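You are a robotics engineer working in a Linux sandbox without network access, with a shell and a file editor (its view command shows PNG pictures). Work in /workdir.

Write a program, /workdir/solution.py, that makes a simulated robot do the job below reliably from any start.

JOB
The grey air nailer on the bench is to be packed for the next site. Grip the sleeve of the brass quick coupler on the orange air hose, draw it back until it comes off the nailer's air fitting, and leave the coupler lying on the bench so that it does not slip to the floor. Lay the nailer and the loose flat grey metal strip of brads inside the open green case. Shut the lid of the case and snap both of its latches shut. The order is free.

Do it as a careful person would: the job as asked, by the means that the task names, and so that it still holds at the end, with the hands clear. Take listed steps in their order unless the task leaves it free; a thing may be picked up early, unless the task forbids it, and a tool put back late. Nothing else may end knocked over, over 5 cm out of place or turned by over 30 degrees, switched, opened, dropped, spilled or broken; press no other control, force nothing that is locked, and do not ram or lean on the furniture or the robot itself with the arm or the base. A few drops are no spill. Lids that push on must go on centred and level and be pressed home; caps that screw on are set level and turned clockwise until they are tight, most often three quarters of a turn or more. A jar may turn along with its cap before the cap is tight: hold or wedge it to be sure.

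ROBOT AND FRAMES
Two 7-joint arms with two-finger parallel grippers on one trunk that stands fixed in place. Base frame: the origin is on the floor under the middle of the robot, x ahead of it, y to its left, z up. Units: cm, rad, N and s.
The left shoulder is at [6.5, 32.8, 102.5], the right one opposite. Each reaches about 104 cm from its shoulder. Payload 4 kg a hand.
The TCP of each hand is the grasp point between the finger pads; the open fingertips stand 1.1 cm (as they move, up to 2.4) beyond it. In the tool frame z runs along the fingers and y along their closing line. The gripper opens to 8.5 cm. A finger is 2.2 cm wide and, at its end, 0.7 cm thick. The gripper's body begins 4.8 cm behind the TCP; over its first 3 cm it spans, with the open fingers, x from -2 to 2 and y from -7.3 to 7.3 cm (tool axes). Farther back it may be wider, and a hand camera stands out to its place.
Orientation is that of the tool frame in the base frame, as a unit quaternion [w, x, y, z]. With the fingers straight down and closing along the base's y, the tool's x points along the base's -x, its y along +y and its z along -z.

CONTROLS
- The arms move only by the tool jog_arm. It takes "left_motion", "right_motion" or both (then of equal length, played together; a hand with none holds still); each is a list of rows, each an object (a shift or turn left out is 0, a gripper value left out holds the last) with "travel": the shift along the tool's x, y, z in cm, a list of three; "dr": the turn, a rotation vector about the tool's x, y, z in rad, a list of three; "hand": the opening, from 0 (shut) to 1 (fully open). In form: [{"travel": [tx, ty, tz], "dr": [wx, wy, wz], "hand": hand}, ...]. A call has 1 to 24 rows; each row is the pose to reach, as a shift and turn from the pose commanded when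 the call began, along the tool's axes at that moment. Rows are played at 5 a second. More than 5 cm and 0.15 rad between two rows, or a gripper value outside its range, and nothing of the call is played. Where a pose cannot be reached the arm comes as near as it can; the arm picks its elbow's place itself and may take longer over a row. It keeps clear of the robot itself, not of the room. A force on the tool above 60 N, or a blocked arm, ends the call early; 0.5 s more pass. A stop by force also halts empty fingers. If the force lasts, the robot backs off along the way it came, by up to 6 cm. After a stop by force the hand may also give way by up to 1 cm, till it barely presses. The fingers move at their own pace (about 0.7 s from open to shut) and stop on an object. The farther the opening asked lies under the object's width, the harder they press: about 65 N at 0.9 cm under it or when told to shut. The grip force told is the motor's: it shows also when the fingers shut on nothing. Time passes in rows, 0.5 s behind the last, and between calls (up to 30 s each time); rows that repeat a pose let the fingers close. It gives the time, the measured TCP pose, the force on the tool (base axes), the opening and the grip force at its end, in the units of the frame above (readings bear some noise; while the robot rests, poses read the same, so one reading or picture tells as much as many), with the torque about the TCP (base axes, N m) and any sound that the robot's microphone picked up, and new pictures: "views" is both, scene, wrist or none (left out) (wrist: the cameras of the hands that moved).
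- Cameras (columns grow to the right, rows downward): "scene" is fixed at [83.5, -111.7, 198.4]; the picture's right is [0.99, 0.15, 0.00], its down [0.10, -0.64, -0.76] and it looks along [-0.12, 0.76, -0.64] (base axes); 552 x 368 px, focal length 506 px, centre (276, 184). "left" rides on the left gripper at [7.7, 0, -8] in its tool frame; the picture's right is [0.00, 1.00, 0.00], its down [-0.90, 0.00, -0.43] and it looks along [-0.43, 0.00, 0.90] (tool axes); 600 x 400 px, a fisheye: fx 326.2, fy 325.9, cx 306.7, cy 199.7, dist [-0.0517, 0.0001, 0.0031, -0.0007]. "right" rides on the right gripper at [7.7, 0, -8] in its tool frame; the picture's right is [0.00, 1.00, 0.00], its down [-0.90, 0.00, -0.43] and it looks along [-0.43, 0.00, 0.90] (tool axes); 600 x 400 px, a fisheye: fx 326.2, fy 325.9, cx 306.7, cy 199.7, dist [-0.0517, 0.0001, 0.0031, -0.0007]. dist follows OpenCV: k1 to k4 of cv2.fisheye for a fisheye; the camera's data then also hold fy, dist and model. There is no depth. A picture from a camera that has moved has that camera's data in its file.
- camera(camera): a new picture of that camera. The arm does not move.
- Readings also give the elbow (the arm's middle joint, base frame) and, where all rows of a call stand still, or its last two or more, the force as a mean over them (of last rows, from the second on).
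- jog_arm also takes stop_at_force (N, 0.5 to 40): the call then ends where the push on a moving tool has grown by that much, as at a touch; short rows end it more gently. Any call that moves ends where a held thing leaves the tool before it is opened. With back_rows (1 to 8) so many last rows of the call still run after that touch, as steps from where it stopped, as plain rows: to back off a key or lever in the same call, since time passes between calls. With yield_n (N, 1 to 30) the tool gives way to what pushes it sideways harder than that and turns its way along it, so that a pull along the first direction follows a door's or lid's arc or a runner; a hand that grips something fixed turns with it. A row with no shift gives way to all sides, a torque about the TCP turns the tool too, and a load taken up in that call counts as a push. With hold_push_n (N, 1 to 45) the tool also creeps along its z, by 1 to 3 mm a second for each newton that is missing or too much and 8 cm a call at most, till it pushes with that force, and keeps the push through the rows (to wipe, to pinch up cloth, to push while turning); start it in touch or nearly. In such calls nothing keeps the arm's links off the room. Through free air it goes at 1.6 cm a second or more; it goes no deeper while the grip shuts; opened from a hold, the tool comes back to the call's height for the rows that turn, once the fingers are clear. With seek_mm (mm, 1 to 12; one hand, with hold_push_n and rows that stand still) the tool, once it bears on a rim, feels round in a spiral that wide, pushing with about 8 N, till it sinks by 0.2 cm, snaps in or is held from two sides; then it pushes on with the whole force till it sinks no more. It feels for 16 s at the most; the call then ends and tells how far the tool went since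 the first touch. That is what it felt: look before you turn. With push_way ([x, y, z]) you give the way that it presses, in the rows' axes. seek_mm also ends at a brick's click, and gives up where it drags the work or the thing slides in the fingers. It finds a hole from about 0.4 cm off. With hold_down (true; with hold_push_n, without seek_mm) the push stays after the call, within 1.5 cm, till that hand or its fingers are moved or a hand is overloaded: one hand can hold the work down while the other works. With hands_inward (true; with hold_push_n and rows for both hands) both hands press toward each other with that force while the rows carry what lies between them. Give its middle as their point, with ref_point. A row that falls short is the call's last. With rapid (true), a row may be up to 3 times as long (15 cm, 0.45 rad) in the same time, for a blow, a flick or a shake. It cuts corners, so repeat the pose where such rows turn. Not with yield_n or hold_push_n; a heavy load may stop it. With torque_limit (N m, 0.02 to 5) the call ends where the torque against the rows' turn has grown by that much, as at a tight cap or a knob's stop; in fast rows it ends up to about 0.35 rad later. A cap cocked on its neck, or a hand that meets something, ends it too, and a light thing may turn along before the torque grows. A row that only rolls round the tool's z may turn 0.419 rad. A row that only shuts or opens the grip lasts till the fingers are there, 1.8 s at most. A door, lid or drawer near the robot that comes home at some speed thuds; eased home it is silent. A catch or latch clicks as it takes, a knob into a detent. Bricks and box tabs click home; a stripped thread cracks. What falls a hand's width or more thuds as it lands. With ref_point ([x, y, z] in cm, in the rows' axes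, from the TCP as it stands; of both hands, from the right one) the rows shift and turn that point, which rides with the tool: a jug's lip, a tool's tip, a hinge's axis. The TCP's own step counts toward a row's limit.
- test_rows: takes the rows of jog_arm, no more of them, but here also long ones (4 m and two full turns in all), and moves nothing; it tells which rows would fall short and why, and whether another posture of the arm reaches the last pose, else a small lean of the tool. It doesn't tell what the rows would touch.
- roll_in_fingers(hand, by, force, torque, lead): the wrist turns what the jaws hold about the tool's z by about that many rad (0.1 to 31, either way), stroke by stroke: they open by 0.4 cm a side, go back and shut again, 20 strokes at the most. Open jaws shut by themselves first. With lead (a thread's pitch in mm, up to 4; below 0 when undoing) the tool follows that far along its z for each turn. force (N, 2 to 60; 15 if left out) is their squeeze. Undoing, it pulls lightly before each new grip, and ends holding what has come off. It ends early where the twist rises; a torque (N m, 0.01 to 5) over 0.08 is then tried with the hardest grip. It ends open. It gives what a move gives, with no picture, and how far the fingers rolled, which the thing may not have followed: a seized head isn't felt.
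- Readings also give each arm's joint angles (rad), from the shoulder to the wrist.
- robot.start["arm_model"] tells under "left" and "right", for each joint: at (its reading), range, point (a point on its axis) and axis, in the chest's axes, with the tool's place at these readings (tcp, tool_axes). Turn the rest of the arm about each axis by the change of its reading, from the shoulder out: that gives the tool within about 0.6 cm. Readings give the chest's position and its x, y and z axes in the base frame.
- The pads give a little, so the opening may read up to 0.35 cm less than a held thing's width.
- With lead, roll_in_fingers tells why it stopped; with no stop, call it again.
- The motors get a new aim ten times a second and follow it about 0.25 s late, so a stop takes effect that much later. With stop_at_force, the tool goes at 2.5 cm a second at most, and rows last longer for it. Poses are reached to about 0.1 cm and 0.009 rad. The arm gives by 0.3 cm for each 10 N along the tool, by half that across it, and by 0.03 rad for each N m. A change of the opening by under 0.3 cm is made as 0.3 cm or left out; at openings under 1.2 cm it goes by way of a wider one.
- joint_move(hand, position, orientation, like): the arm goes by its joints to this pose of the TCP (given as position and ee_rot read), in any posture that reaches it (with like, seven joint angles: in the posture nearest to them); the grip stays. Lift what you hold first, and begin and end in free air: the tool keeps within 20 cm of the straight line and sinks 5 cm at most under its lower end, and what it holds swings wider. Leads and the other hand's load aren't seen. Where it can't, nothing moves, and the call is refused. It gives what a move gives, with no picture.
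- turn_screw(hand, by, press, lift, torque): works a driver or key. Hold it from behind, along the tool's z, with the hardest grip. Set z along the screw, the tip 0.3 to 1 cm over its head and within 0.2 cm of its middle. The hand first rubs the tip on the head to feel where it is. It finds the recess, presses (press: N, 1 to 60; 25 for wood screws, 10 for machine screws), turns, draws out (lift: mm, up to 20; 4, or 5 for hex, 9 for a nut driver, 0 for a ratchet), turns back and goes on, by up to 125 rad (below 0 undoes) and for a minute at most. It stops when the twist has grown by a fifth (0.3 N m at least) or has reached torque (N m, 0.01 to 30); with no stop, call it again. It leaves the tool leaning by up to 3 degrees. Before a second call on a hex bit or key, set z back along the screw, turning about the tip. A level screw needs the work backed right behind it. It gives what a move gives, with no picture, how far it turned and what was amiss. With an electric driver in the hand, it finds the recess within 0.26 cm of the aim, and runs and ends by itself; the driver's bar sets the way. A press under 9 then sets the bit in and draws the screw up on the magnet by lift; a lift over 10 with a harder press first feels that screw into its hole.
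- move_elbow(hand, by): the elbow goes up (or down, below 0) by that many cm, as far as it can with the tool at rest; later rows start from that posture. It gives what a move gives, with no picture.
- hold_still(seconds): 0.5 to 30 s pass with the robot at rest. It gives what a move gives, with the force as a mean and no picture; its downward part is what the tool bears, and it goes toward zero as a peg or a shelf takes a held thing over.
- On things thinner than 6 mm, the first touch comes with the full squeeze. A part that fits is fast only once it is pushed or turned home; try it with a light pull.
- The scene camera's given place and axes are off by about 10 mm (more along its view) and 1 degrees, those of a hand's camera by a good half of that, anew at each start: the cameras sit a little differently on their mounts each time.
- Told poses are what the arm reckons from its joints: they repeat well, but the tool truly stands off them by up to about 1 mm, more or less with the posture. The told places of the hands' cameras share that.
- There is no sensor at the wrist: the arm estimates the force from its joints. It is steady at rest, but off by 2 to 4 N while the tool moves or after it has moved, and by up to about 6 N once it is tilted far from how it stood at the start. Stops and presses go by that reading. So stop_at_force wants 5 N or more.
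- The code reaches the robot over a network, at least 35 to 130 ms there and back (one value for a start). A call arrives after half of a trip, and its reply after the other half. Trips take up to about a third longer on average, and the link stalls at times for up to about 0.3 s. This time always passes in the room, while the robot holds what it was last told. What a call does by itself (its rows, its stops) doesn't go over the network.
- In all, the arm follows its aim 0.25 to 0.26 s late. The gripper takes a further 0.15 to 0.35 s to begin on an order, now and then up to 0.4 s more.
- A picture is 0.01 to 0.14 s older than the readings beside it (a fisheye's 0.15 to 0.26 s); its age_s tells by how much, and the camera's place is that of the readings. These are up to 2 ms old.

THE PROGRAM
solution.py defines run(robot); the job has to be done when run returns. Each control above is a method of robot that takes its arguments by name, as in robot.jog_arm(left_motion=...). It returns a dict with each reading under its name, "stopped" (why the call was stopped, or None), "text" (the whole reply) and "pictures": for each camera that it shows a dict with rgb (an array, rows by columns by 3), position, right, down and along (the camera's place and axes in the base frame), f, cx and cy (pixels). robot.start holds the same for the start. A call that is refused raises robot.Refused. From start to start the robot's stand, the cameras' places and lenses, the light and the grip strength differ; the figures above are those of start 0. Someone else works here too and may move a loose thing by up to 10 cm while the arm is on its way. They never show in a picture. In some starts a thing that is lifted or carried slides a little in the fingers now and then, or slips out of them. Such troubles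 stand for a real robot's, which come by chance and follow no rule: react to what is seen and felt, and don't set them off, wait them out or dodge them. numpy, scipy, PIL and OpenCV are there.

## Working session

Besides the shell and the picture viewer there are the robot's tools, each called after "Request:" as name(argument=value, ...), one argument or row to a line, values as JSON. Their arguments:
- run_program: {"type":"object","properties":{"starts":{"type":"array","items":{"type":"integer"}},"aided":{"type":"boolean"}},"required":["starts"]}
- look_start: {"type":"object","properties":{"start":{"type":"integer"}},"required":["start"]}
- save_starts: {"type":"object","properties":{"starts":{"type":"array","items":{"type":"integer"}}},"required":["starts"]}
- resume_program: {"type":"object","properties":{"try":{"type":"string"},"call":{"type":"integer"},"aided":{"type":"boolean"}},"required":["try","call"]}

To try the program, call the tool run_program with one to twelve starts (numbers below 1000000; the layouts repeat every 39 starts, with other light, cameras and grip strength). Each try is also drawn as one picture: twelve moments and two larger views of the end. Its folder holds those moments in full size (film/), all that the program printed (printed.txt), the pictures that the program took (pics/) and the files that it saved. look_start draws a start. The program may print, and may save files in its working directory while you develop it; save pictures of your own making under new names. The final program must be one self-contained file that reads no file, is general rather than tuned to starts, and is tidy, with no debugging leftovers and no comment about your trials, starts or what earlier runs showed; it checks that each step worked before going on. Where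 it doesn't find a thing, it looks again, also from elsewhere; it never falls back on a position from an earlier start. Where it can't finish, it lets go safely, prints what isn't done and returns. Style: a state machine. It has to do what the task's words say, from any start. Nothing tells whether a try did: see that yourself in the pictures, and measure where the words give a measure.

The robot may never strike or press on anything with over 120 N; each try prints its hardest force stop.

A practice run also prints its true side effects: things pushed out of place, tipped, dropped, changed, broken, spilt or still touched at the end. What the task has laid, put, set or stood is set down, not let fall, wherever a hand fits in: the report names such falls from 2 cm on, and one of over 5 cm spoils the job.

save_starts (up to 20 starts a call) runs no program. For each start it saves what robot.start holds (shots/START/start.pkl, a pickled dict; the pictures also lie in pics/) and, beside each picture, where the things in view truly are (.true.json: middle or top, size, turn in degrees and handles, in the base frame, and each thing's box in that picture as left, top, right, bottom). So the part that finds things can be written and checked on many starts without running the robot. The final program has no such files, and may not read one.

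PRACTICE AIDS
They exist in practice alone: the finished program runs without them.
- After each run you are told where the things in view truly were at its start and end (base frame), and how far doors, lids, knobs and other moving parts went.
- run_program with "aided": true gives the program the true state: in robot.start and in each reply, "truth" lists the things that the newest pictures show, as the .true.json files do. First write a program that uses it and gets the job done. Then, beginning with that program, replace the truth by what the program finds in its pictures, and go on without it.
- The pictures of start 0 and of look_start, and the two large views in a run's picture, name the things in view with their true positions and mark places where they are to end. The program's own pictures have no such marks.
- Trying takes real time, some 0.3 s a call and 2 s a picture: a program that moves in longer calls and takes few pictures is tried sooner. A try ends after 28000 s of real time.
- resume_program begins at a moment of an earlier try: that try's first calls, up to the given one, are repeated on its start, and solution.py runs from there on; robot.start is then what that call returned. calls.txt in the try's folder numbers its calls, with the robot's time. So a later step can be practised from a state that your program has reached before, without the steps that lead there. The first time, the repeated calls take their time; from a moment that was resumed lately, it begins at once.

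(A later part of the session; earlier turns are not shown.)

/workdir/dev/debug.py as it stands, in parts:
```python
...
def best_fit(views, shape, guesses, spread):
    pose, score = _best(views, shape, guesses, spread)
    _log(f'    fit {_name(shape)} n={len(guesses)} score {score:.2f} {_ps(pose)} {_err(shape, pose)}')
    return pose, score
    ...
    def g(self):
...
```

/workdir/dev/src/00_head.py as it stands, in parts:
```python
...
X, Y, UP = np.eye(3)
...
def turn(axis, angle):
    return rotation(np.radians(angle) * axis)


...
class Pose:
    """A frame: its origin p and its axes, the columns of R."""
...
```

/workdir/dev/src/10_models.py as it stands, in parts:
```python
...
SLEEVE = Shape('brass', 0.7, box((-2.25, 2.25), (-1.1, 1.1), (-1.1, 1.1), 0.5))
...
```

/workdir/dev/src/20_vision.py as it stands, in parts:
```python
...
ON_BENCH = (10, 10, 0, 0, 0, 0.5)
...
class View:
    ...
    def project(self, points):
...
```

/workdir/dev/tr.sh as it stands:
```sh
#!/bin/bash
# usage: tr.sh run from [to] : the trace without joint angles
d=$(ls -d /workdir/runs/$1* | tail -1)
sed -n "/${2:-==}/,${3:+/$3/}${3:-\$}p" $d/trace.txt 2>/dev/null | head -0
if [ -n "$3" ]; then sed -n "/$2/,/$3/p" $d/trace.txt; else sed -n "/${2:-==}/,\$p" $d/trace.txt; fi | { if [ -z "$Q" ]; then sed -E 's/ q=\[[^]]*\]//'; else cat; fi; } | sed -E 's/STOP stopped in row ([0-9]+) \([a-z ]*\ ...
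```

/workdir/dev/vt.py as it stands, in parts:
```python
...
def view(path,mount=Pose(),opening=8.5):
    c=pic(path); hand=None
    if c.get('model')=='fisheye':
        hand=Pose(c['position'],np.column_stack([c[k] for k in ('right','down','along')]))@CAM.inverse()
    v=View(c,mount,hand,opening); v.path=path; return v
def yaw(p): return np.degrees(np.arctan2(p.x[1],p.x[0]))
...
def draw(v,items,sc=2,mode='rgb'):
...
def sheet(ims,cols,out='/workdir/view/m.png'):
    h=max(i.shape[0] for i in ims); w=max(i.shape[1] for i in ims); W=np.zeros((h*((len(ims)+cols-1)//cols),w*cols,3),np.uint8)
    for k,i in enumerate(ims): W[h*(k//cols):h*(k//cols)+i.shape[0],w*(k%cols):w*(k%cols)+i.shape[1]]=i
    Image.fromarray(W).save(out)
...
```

```bash
cd /workdir; W=180 dev/tr.sh 021_start1 "== survey" "SETBACK" | cut -c1-170
```

```text
== survey after call 0 clock 0.0 cpu 1
      truth air hose coupler [44.5, -8.5, 93.0] -180.0 90
      truth brad nailer [40.5, -20.9, 93.0] -180.0 90
      truth sanding case [39.5, -59.8, 94.2] -72.0 0
      truth brad strip [29.0, -7.0, 90.1] 90.0 0
    fit OPEN_CASE n=8 score 0.73 [ 56.02 -55.55  90.61] yaw -73.3 tilt 0.0 err [ 1.42 -0.65  0.61] -1.3
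    fit NAILER n=8 score 0.93 [ 46.4  -17.68  93.61] yaw 90.0 tilt 0.0 err [1.9  0.32 0.61] 0.0
  [3] joi 0 t=10.4 l p=[25.49, 48.86, 126.49] F=[-0.4, 0.1, -0.3] w=8.53 g=0.0 
    plan left [12.0, 11.7, 12.1]
  [4] joi 0 t=21.2 r p=[33.59, -52.49, 121.02] F=[-0.8, 0.6, -0.4] w=8.53 g=0.1 
    plan right [3.0, 3.7]
  [7] joi 0 t=28.5 r p=[32.04, -51.43, 115.25] F=[0.8, 0.8, 0.5] w=8.53 g=0.0 
    plan right [2.5, 9.0]
  [10] joi 0 t=33.1 r p=[31.7, -37.9, 118.19] F=[0.0, 1.0, -1.1] w=8.53 g=0.1 
    plan right [2.3, 4.4]
  [13] joi 0 t=38.7 r p=[41.75, -20.57, 110.57] F=[0.2, 0.0, -0.9] w=8.53 g=0.1 
    plan right [2.1, 1.9]
  [16] joi 0 t=47.7 r p=[41.8, -20.59, 110.62] F=[0.8, -0.4, -0.9] w=8.53 g=0.1 
    plan right [2.1, 2.1]
    fit OPEN_CASE n=8 score 0.56 [ 55.3  -54.54  89.37] yaw -72.0 tilt 0.0 err [ 0.7   0.35 -0.63] 0.0
    fit NAILER n=8 score 0.34 [ 45.17 -17.6   92.23] yaw 89.6 tilt 0.0 err [ 0.67  0.4  -0.77] -0.4
    fit STRIP n=8 score 1.00 [28.93 -7.2  90.15] yaw -90.1 tilt 0.0 err [-0.07 -0.2   0.15] -0.1
    mount right [ 0.4   0.87 -0.71] [ 0.05  0.46 -0.09]
    mount scene [-0.57 -0.03  0.1 ] [-0.43 -0.28 -0.8 ]
    case [ 54.54 -54.97  90.15] yaw -72.0 tilt 0.0 err [-0.07 -0.08  0.15] 0.0 nailer [ 44.37 -17.99  93.15] yaw 90.1 tilt 0.0 err [-0.13  0.01  0.15] 0.1
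== find_edge after call 18 clock 48.8 cpu 10
  [19] joi 0 t=56.4 r p=[28.93, -7.2, 104.17] F=[-0.8, 0.4, -1.2] w=8.53 g=0.1 
    plan right [1.8, 1.6, 1.9, 1.6, 2.1]
    fit STRIP n=1 score 1.00 [28.91 -7.17 90.15] yaw -90.0 tilt 0.0 err [-0.09 -0.17  0.15] -0.0
  [22] joi 0 t=59.3 r p=[18.24, -4.48, 102.56] F=[-0.1, 1.1, -1.1] w=8.53 g=0.1 
    plan right [8.0]
  [23] jog 2 t=61.2 r p=[18.24, -4.47, 102.54] F=[0.0, -0.2, -1.6] w=0.0 g=40.7 
  [24] jog 2 t=62.2 r p=[18.23, -4.56, 95.61] F=[0.3, 0.0, 0.2] w=0.0 g=40.0 
  [25] jog 2 t=64.3 r p=[18.23, -4.6, 91.48] F=[0.4, 1.2, -0.2] w=0.0 g=39.6 
  [26] jog 4 t=67.2 r p=[22.79, -5.61, 91.57] F=[-1.2, 0.6, -1.3] w=0.0 g=40.4 TOUCH 2
  [27] jog 1 t=68.0 r p=[20.84, -5.17, 91.54] F=[-0.2, 0.3, -0.5] w=0.0 g=40.1 
  [28] jog 1 t=68.9 r p=[20.83, -5.14, 95.57] F=[-0.1, 0.8, -1.6] w=0.0 g=40.5 
  [29] jog 3 t=70.0 r p=[16.37, -12.34, 95.52] F=[0.1, 0.1, 0.2] w=0.0 g=40.4 
  [30] jog 1 t=72.1 r p=[16.31, -12.29, 91.51] F=[1.0, 0.1, -0.1] w=0.0 g=40.0 
  [31] jog 4 t=75.8 r p=[22.79, -13.94, 91.56] F=[-0.9, 0.1, -1.4] w=0.0 g=40.4 TOUCH 3
  [32] jog 1 t=76.5 r p=[20.86, -13.47, 91.55] F=[0.2, 1.2, -0.1] w=0.0 g=39.8 
  [33] jog 1 t=77.3 r p=[20.89, -13.39, 95.59] F=[0.3, 0.1, -0.7] w=0.0 g=40.2 
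  [34] jog 2 t=78.2 r p=[20.9, -13.4, 102.59] F=[1.1, 1.3, -0.9] w=0.0 g=40.2 
    edge [24.03 -9.78 90.15] yaw 0.0 tilt 0.0
== slide_strip after call 34 clock 78.2 cpu 10
  [35] joi 0 t=79.9 r p=[28.94, -7.13, 104.15] F=[-0.2, 0.2, -1.8] w=0.0 g=39.9 
    plan right [1.7, 1.6, 1.9, 1.6, 2.0]
  [36] jog 2 t=81.8 r p=[28.91, -7.13, 104.16] F=[0.2, 0.3, -1.8] w=8.53 g=0.0 
    fit STRIP n=1 score 0.87 [28.9  -7.14 90.15] yaw -89.4 tilt 0.0 err [-0.1  -0.14  0.15] 0.6
  [39] joi 0 t=84.4 r p=[28.9, -7.15, 101.94] F=[0.5, -0.6, -0.9] w=8.53 g=0.2 
    plan right [1.7, 10.3]
  [40] jog 2 t=85.4 r p=[28.92, -7.1, 96.92] F=[-1.4, 1.2, -2.2] w=7.04 g=0.1 
    fit STRIP n=1 score 0.90 [28.9  -7.17 90.15] yaw -89.6 tilt 0.0 err [-0.1  -0.17  0.15] 0.4
  [43] jog 1 t=88.5 r p=[28.9, -7.2, 93.41] F=[-0.1, 0.5, 0.1] w=7.04 g=0.1 
  [44] jog 1 t=90.0 r p=[28.93, -7.14, 91.84] F=[1.3, 0.2, 1.3] w=7.04 g=0.1 TOUCH 1
  [45] jog 1 t=90.8 r p=[28.92, -7.13, 91.81] F=[0.3, -0.8, 9.2] w=7.07 g=3.3 
  [46] jog 20 t=95.3 r p=[28.48, -4.29, 91.79] F=[1.1, 3.1, 8.5] w=7.07 g=3.3 
      truth brad strip [28.4, -4.2, 90.1] 157.0 0
  [47] jog 7 t=97.3 r p=[29.59, -4.27, 91.79] F=[1.3, 1.7, 6.2] w=7.07 g=2.6 
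      truth brad strip [29.5, -4.2, 90.1] 180.0 0
  [48] jog 2 t=98.2 r p=[29.41, -4.43, 93.37] F=[-0.3, -0.2, -1.4] w=7.04 g=0.0 
      truth brad strip [29.4, -4.4, 90.1] 180.0 0
  [49] jog 2 t=99.2 r p=[29.44, -4.48, 101.41] F=[-0.2, 0.8, -1.7] w=7.04 g=0.0 
== slide_strip after call 49 clock 99.2 cpu 11
  [50] joi 0 t=100.3 r p=[29.52, -4.16, 104.2] F=[-0.1, 0.2, -0.3] w=7.04 g=0.0 
    plan right [1.7, 1.8, 1.6, 2.0, 1.7]
  [51] jog 2 t=101.6 r p=[29.53, -4.16, 104.2] F=[-0.1, -0.1, -0.5] w=8.53 g=0.1 
    fit STRIP n=1 score 0.88 [29.17 -4.44 90.15] yaw -0.7 tilt 0.0 err [-0.23 -0.04  0.15] -0.7
  [54] joi 0 t=104.1 r p=[30.72, -4.46, 102.72] F=[0.3, -1.3, -1.1] w=8.53 g=0.1 
    plan right [1.7, 2.3]
  [55] jog 2 t=105.6 r p=[30.8, -4.46, 97.8] F=[-0.6, -1.1, -0.9] w=3.04 g=0.1 
    fit STRIP n=1 score 1.00 [29.28 -4.46 90.15] yaw -0.4 tilt 0.0 err [-0.12 -0.06  0.15] -0.4
  [58] jog 1 t=108.7 r p=[30.88, -4.45, 94.2] F=[0.7, 0.6, 0.5] w=3.04 g=0.1 
  [59] jog 1 t=110.2 r p=[30.89, -4.42, 92.58] F=[0.7, -0.6, -0.3] w=3.04 g=0.1 TOUCH 1
  [60] jog 1 t=111.0 r p=[30.89, -4.41, 92.55] F=[-0.3, -1.9, 8.5] w=3.04 g=0.4 
      truth brad strip [29.4, -4.3, 90.1] 180.0 0
  [61] jog 4 t=112.3 r p=[27.62, -4.35, 92.54] F=[4.1, 0.6, 7.0] w=3.07 g=0.9 
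      truth brad strip [26.1, -4.3, 90.1] 180.0 0
  [62] jog 2 t=113.3 r p=[27.31, -4.54, 94.11] F=[-0.2, 0.4, -0.8] w=3.04 g=0.0 
      truth brad strip [25.9, -4.4, 90.1] 180.0 0
  [63] jog 2 t=114.3 r p=[27.37, -4.5, 102.09] F=[-0.1, 0.4, -1.0] w=3.04 g=0.0 
== slide_strip after call 63 clock 114.3 cpu 11
  [64] joi 0 t=115.5 r p=[25.76, -4.45, 104.15] F=[-0.3, 0.2, -1.7] w=3.04 g=0.1 
    plan right [1.6, 1.7, 1.5, 1.9, 1.6]
  [65] jog 2 t=117.2 r p=[25.75, -4.44, 104.15] F=[-0.3, 0.3, -1.6] w=8.49 g=0.1 
    fit STRIP n=1 score 0.63 [25.73 -4.44 90.15] yaw -0.4 tilt 0.0 err [-0.17 -0.04  0.15] -0.4
    fit STRIP n=8 score 0.63 [25.73 -4.44 90.15] yaw 179.6 tilt 0.0 err [-0.17 -0.04  0.15] -0.4
== stow_strip after call 67 clock 118.3 cpu 11
  [68] joi 0 t=124.7 r p=[22.37, -4.41, 101.69] F=[0.5, 1.3, -1.4] w=8.49 g=0.1 
    plan right [5.1, 5.1]
  [69] jog 2 t=125.7 r p=[22.37, -4.41, 96.55] F=[0.5, 0.8, -1.6] w=5.21 g=0.0 
    fit STRIP n=1 score 0.55 [25.72 -4.47 90.15] yaw 0.2 tilt 0.0 err [-0.18 -0.07  0.15] 0.2
  [72] jog 2 t=129.3 r p=[22.43, -4.42, 91.61] F=[1.3, 0.7, 0.1] w=5.21 g=0.1 
  [73] jog 2 t=131.2 r p=[22.43, -4.42, 91.7] F=[1.2, 0.1, -0.4] w=3.19 g=16.2 
  [74] jog 10 t=133.7 r p=[26.38, -4.45, 103.18] F=[-0.6, -0.2, -1.5] w=3.19 g=16.2 
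      truth brad strip [29.9, -4.5, 101.6] 180.0 0
  [75] jog 20 t=138.4 r p=[37.6, -60.9, 103.28] F=[0.4, -0.5, -0.9] w=3.19 g=16.5 
      truth brad strip [41.0, -60.0, 101.7] -164.0 1
  [76] jog 3 t=139.6 r p=[39.4, -69.33, 103.25] F=[0.8, 0.9, -2.0] w=3.19 g=16.6 
      truth brad strip [42.7, -68.2, 101.6] -162.0 0
      truth brad strip [42.7, -68.2, 101.7] -162.0 0
      truth brad strip [42.8, -68.2, 101.7] -162.0 0
      truth brad strip [42.7, -68.2, 101.7] -162.0 0
    fit OPEN_CASE n=1 score 0.72 [ 54.6  -55.01  90.15] yaw -71.9 tilt 0.0 err [-0.   -0.12  0.15] 0.1
  [81] jog 4 t=143.1 r p=[39.49, -69.47, 95.94] F=[0.0, 1.3, -1.0] w=3.19 g=16.7 
      truth brad strip [42.8, -68.4, 94.4] -161.0 0
  [82] jog 1 t=145.4 r p=[39.47, -69.42, 92.75] F=[-0.6, -0.3, 0.3] w=3.19 g=15.7 TOUCH 1
      truth brad strip [42.8, -68.3, 91.2] -162.0 0
  [83] jog 2 t=146.8 r p=[39.47, -69.42, 92.74] F=[-0.3, -0.4, -0.8] w=4.19 g=0.0 
      truth brad strip [42.8, -68.3, 90.5] -161.0 0
  [84] jog 3 t=147.9 r p=[39.52, -69.38, 104.76] F=[0.8, 0.4, -0.8] w=4.19 g=0.0 
    fit STRIP n=1 score 0.60 [ 42.7  -68.4   90.55] yaw 17.8 tilt 0.0 err [-0.1  -0.1   0.15] -1.2
== grip_nailer after call 86 clock 149.0 cpu 12
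  [87] joi 0 t=158.9 r p=[19.64, -26.48, 115.87] F=[0.5, 0.7, -0.4] w=4.19 g=0.0 
  [88] joi 0 t=161.0 r p=[44.38, -20.46, 106.02] F=[0.2, 0.8, -1.9] w=4.19 g=0.0 
    plan right [39.7, 6.7, 4.6, 5.8]
  [89] jog 2 t=162.5 r p=[44.4, -20.35, 106.01] F=[0.7, 1.8, -2.2] w=6.2 g=0.0 
    fit NAILER n=1 score 0.85 [ 44.37 -17.96  93.15] yaw 90.3 tilt 0.0 err [-0.13  0.04  0.15] 0.3
  [92] jog 3 t=167.6 r p=[44.34, -20.39, 97.59] F=[0.6, 0.4, -0.1] w=6.2 g=0.0 
  [93] jog 2 t=170.0 r p=[44.44, -20.34, 93.05] F=[-0.2, -0.2, -0.9] w=6.2 g=0.1 
    fit NAILER n=1 score 0.44 [ 44.35 -18.02  93.15] yaw 90.1 tilt 0.0 err [-0.15 -0.02  0.15] 0.1
  [96] jog 2 t=172.8 r p=[44.45, -20.33, 93.1] F=[3.4, -0.1, 1.1] w=3.6 g=55.1 
      truth air hose coupler [44.4, -8.5, 93.0] -180.0 90
== uncouple after call 96 clock 172.8 cpu 12
  [97] joi 0 t=174.8 l p=[37.07, 26.03, 118.84] F=[-0.3, 0.2, -1.1] w=8.53 g=0.0 
      truth air hose coupler [44.3, -8.5, 93.0] -180.0 90
      truth brad nailer [40.4, -20.9, 93.0] -180.0 90
  [98] joi 0 t=178.0 l p=[44.3, -2.77, 104.86] F=[1.1, -0.1, 0.4] w=8.53 g=0.0 
      truth air hose coupler [44.2, -8.5, 93.0] -179.0 90
      truth brad nailer [40.4, -20.9, 93.0] -179.0 90
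    plan left [2.7, 2.8]
  [99] jog 2 t=179.4 l p=[44.26, -5.64, 98.47] F=[-0.6, -0.2, -0.1] w=5.05 g=0.0 
      truth air hose coupler [44.3, -8.5, 93.0] -179.0 90
  [100] jog 2 t=182.0 l p=[44.32, -7.8, 93.93] F=[0.3, 0.3, 0.4] w=5.05 g=0.0 
  [101] jog 2 t=183.5 l p=[44.25, -7.77, 94.04] F=[-1.9, -0.4, -0.7] w=2.17 g=55.9 
      truth air hose coupler [44.4, -8.5, 93.0] -180.0 90
      truth brad nailer [40.4, -20.9, 93.0] -180.0 90
  [102] jog 7 t=185.4 l p=[44.3, -4.86, 93.97] F=[0.7, 0.0, -0.6] w=2.17 g=56.0 
      >> ['heard: pop']
      truth air hose coupler [44.4, -5.6, 92.9] -179.0 90
      truth brad nailer [40.3, -20.8, 93.0] -180.0 90
  [103] jog 1 t=186.2 l p=[44.33, -3.71, 93.93] F=[0.4, -2.3, -0.4] w=2.17 g=55.8 
      truth air hose coupler [44.5, -4.4, 92.9] -179.0 90
  [104] jog 1 t=187.8 l p=[44.32, -3.75, 92.71] F=[-0.4, -0.6, 2.4] w=2.17 g=56.1 TOUCH 1
      truth air hose coupler [44.4, -4.5, 91.7] -179.0 90
      truth brad nailer [40.4, -20.9, 93.0] -180.0 90
  [105] jog 2 t=189.1 l p=[44.3, -3.7, 92.67] F=[-0.5, 0.3, -0.6] w=4.53 g=0.1 
      truth air hose coupler [44.3, -4.5, 91.4] -179.0 82
      truth brad nailer [40.4, -20.9, 93.0] -179.0 90
  [106] jog 3 t=190.4 l p=[44.29, 1.43, 103.54] F=[0.5, -0.4, -0.5] w=4.53 g=0.0 
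    fit SLEEVE n=1 score 0.36 [44.38 -4.61 91.89] yaw 84.2 tilt 0.1 
    fit SLEEVE n=8 score 0.40 [44.67 -4.66 91.89] yaw 93.3 tilt 0.0 
!! SETBACK uncouple the coupler does not lie where it was put
```

View /workdir/runs/021_start2/film.png

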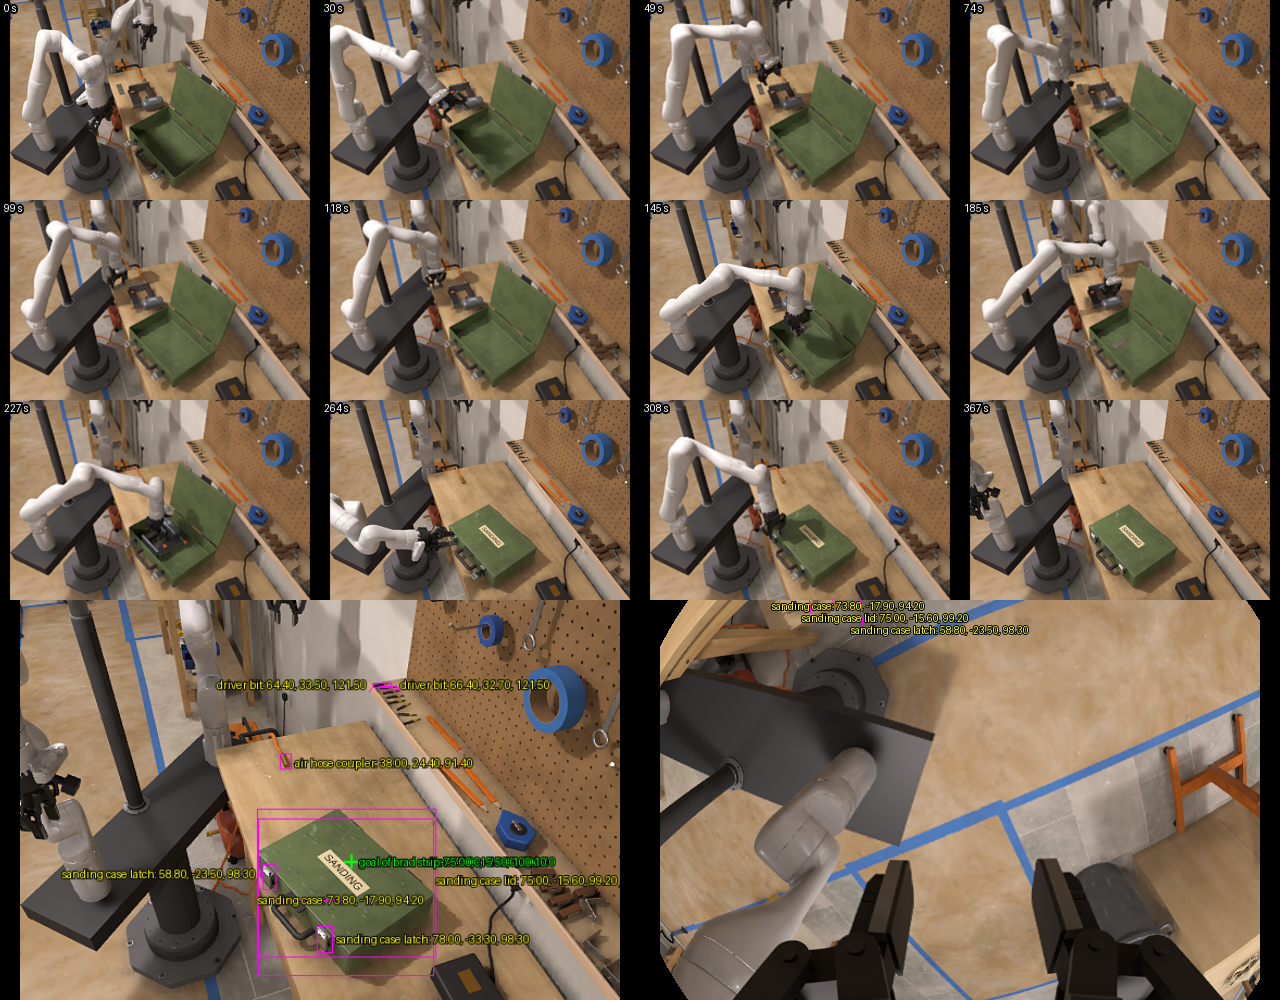

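```bash
cd /workdir; ls runs/021_start1/pics | grep left.png; ls runs/021_start2/pics | grep left.png; ls runs/017_start0/pics | grep left.png; grep -h "fit SLEEVE" runs/0{17,21}*/trace.txt | head; cat > dev/t4.py <<'EOF'
exec(open('/workdir/dev/vt.py').read())
ims=[]
for run,p,yw in (('021_start1',(44.3,-4.5,91.4),91),('021_start2',(38.0,24.4,91.4),134),('017_start0',(41.7,28.1,91.4),135)):
    f=sorted(glob.glob(f'/workdir/runs/{run}/pics/*left.png'))[1]
    v=view(f,opening=4.5); g=Pose(p,turn(UP,yw))
    po,sc=best_fit([v],SLEEVE,[g],ON_BENCH); print(f,po.p,yaw(po),sc)
    c=v.project(g.p[None])[0].astype(int)
    for mode in ('rgb','brass'):
        im=draw(v,[(SLEEVE,po)],4,mode); x,y=c*4
        ims.append(im[max(0,y-230):y+230,max(0,x-230):x+230])
sheet(ims[0::2]+ims[1::2],3)
EOF
python3 dev/t4.py
```

```text
000_left.png
131_left.png
000_left.png
132_left.png
000_left.png
203_left.png
    fit SLEEVE n=1 score 0.69 [42.09 28.55 91.75] yaw 132.8 tilt 0.1 
    fit SLEEVE n=1 score 0.36 [44.38 -4.61 91.89] yaw 84.2 tilt 0.1 
    fit SLEEVE n=8 score 0.40 [44.67 -4.66 91.89] yaw 93.3 tilt 0.0 
    fit SLEEVE n=1 score 0.60 [37.64 24.16 91.72] yaw 133.1 tilt 0.1 
/workdir/runs/021_start1/pics/131_left.png [44.46 -4.2  91.4 ] 87.64522666971816 0.4523809523809524
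/workdir/runs/021_start2/pics/132_left.png [37.77 24.03 91.4 ] 133.21965069888563 0.6666666666666666
/workdir/runs/017_start0/pics/203_left.png [42.27 28.39 91.4 ] 133.15110390954024 0.7857142857142857
```

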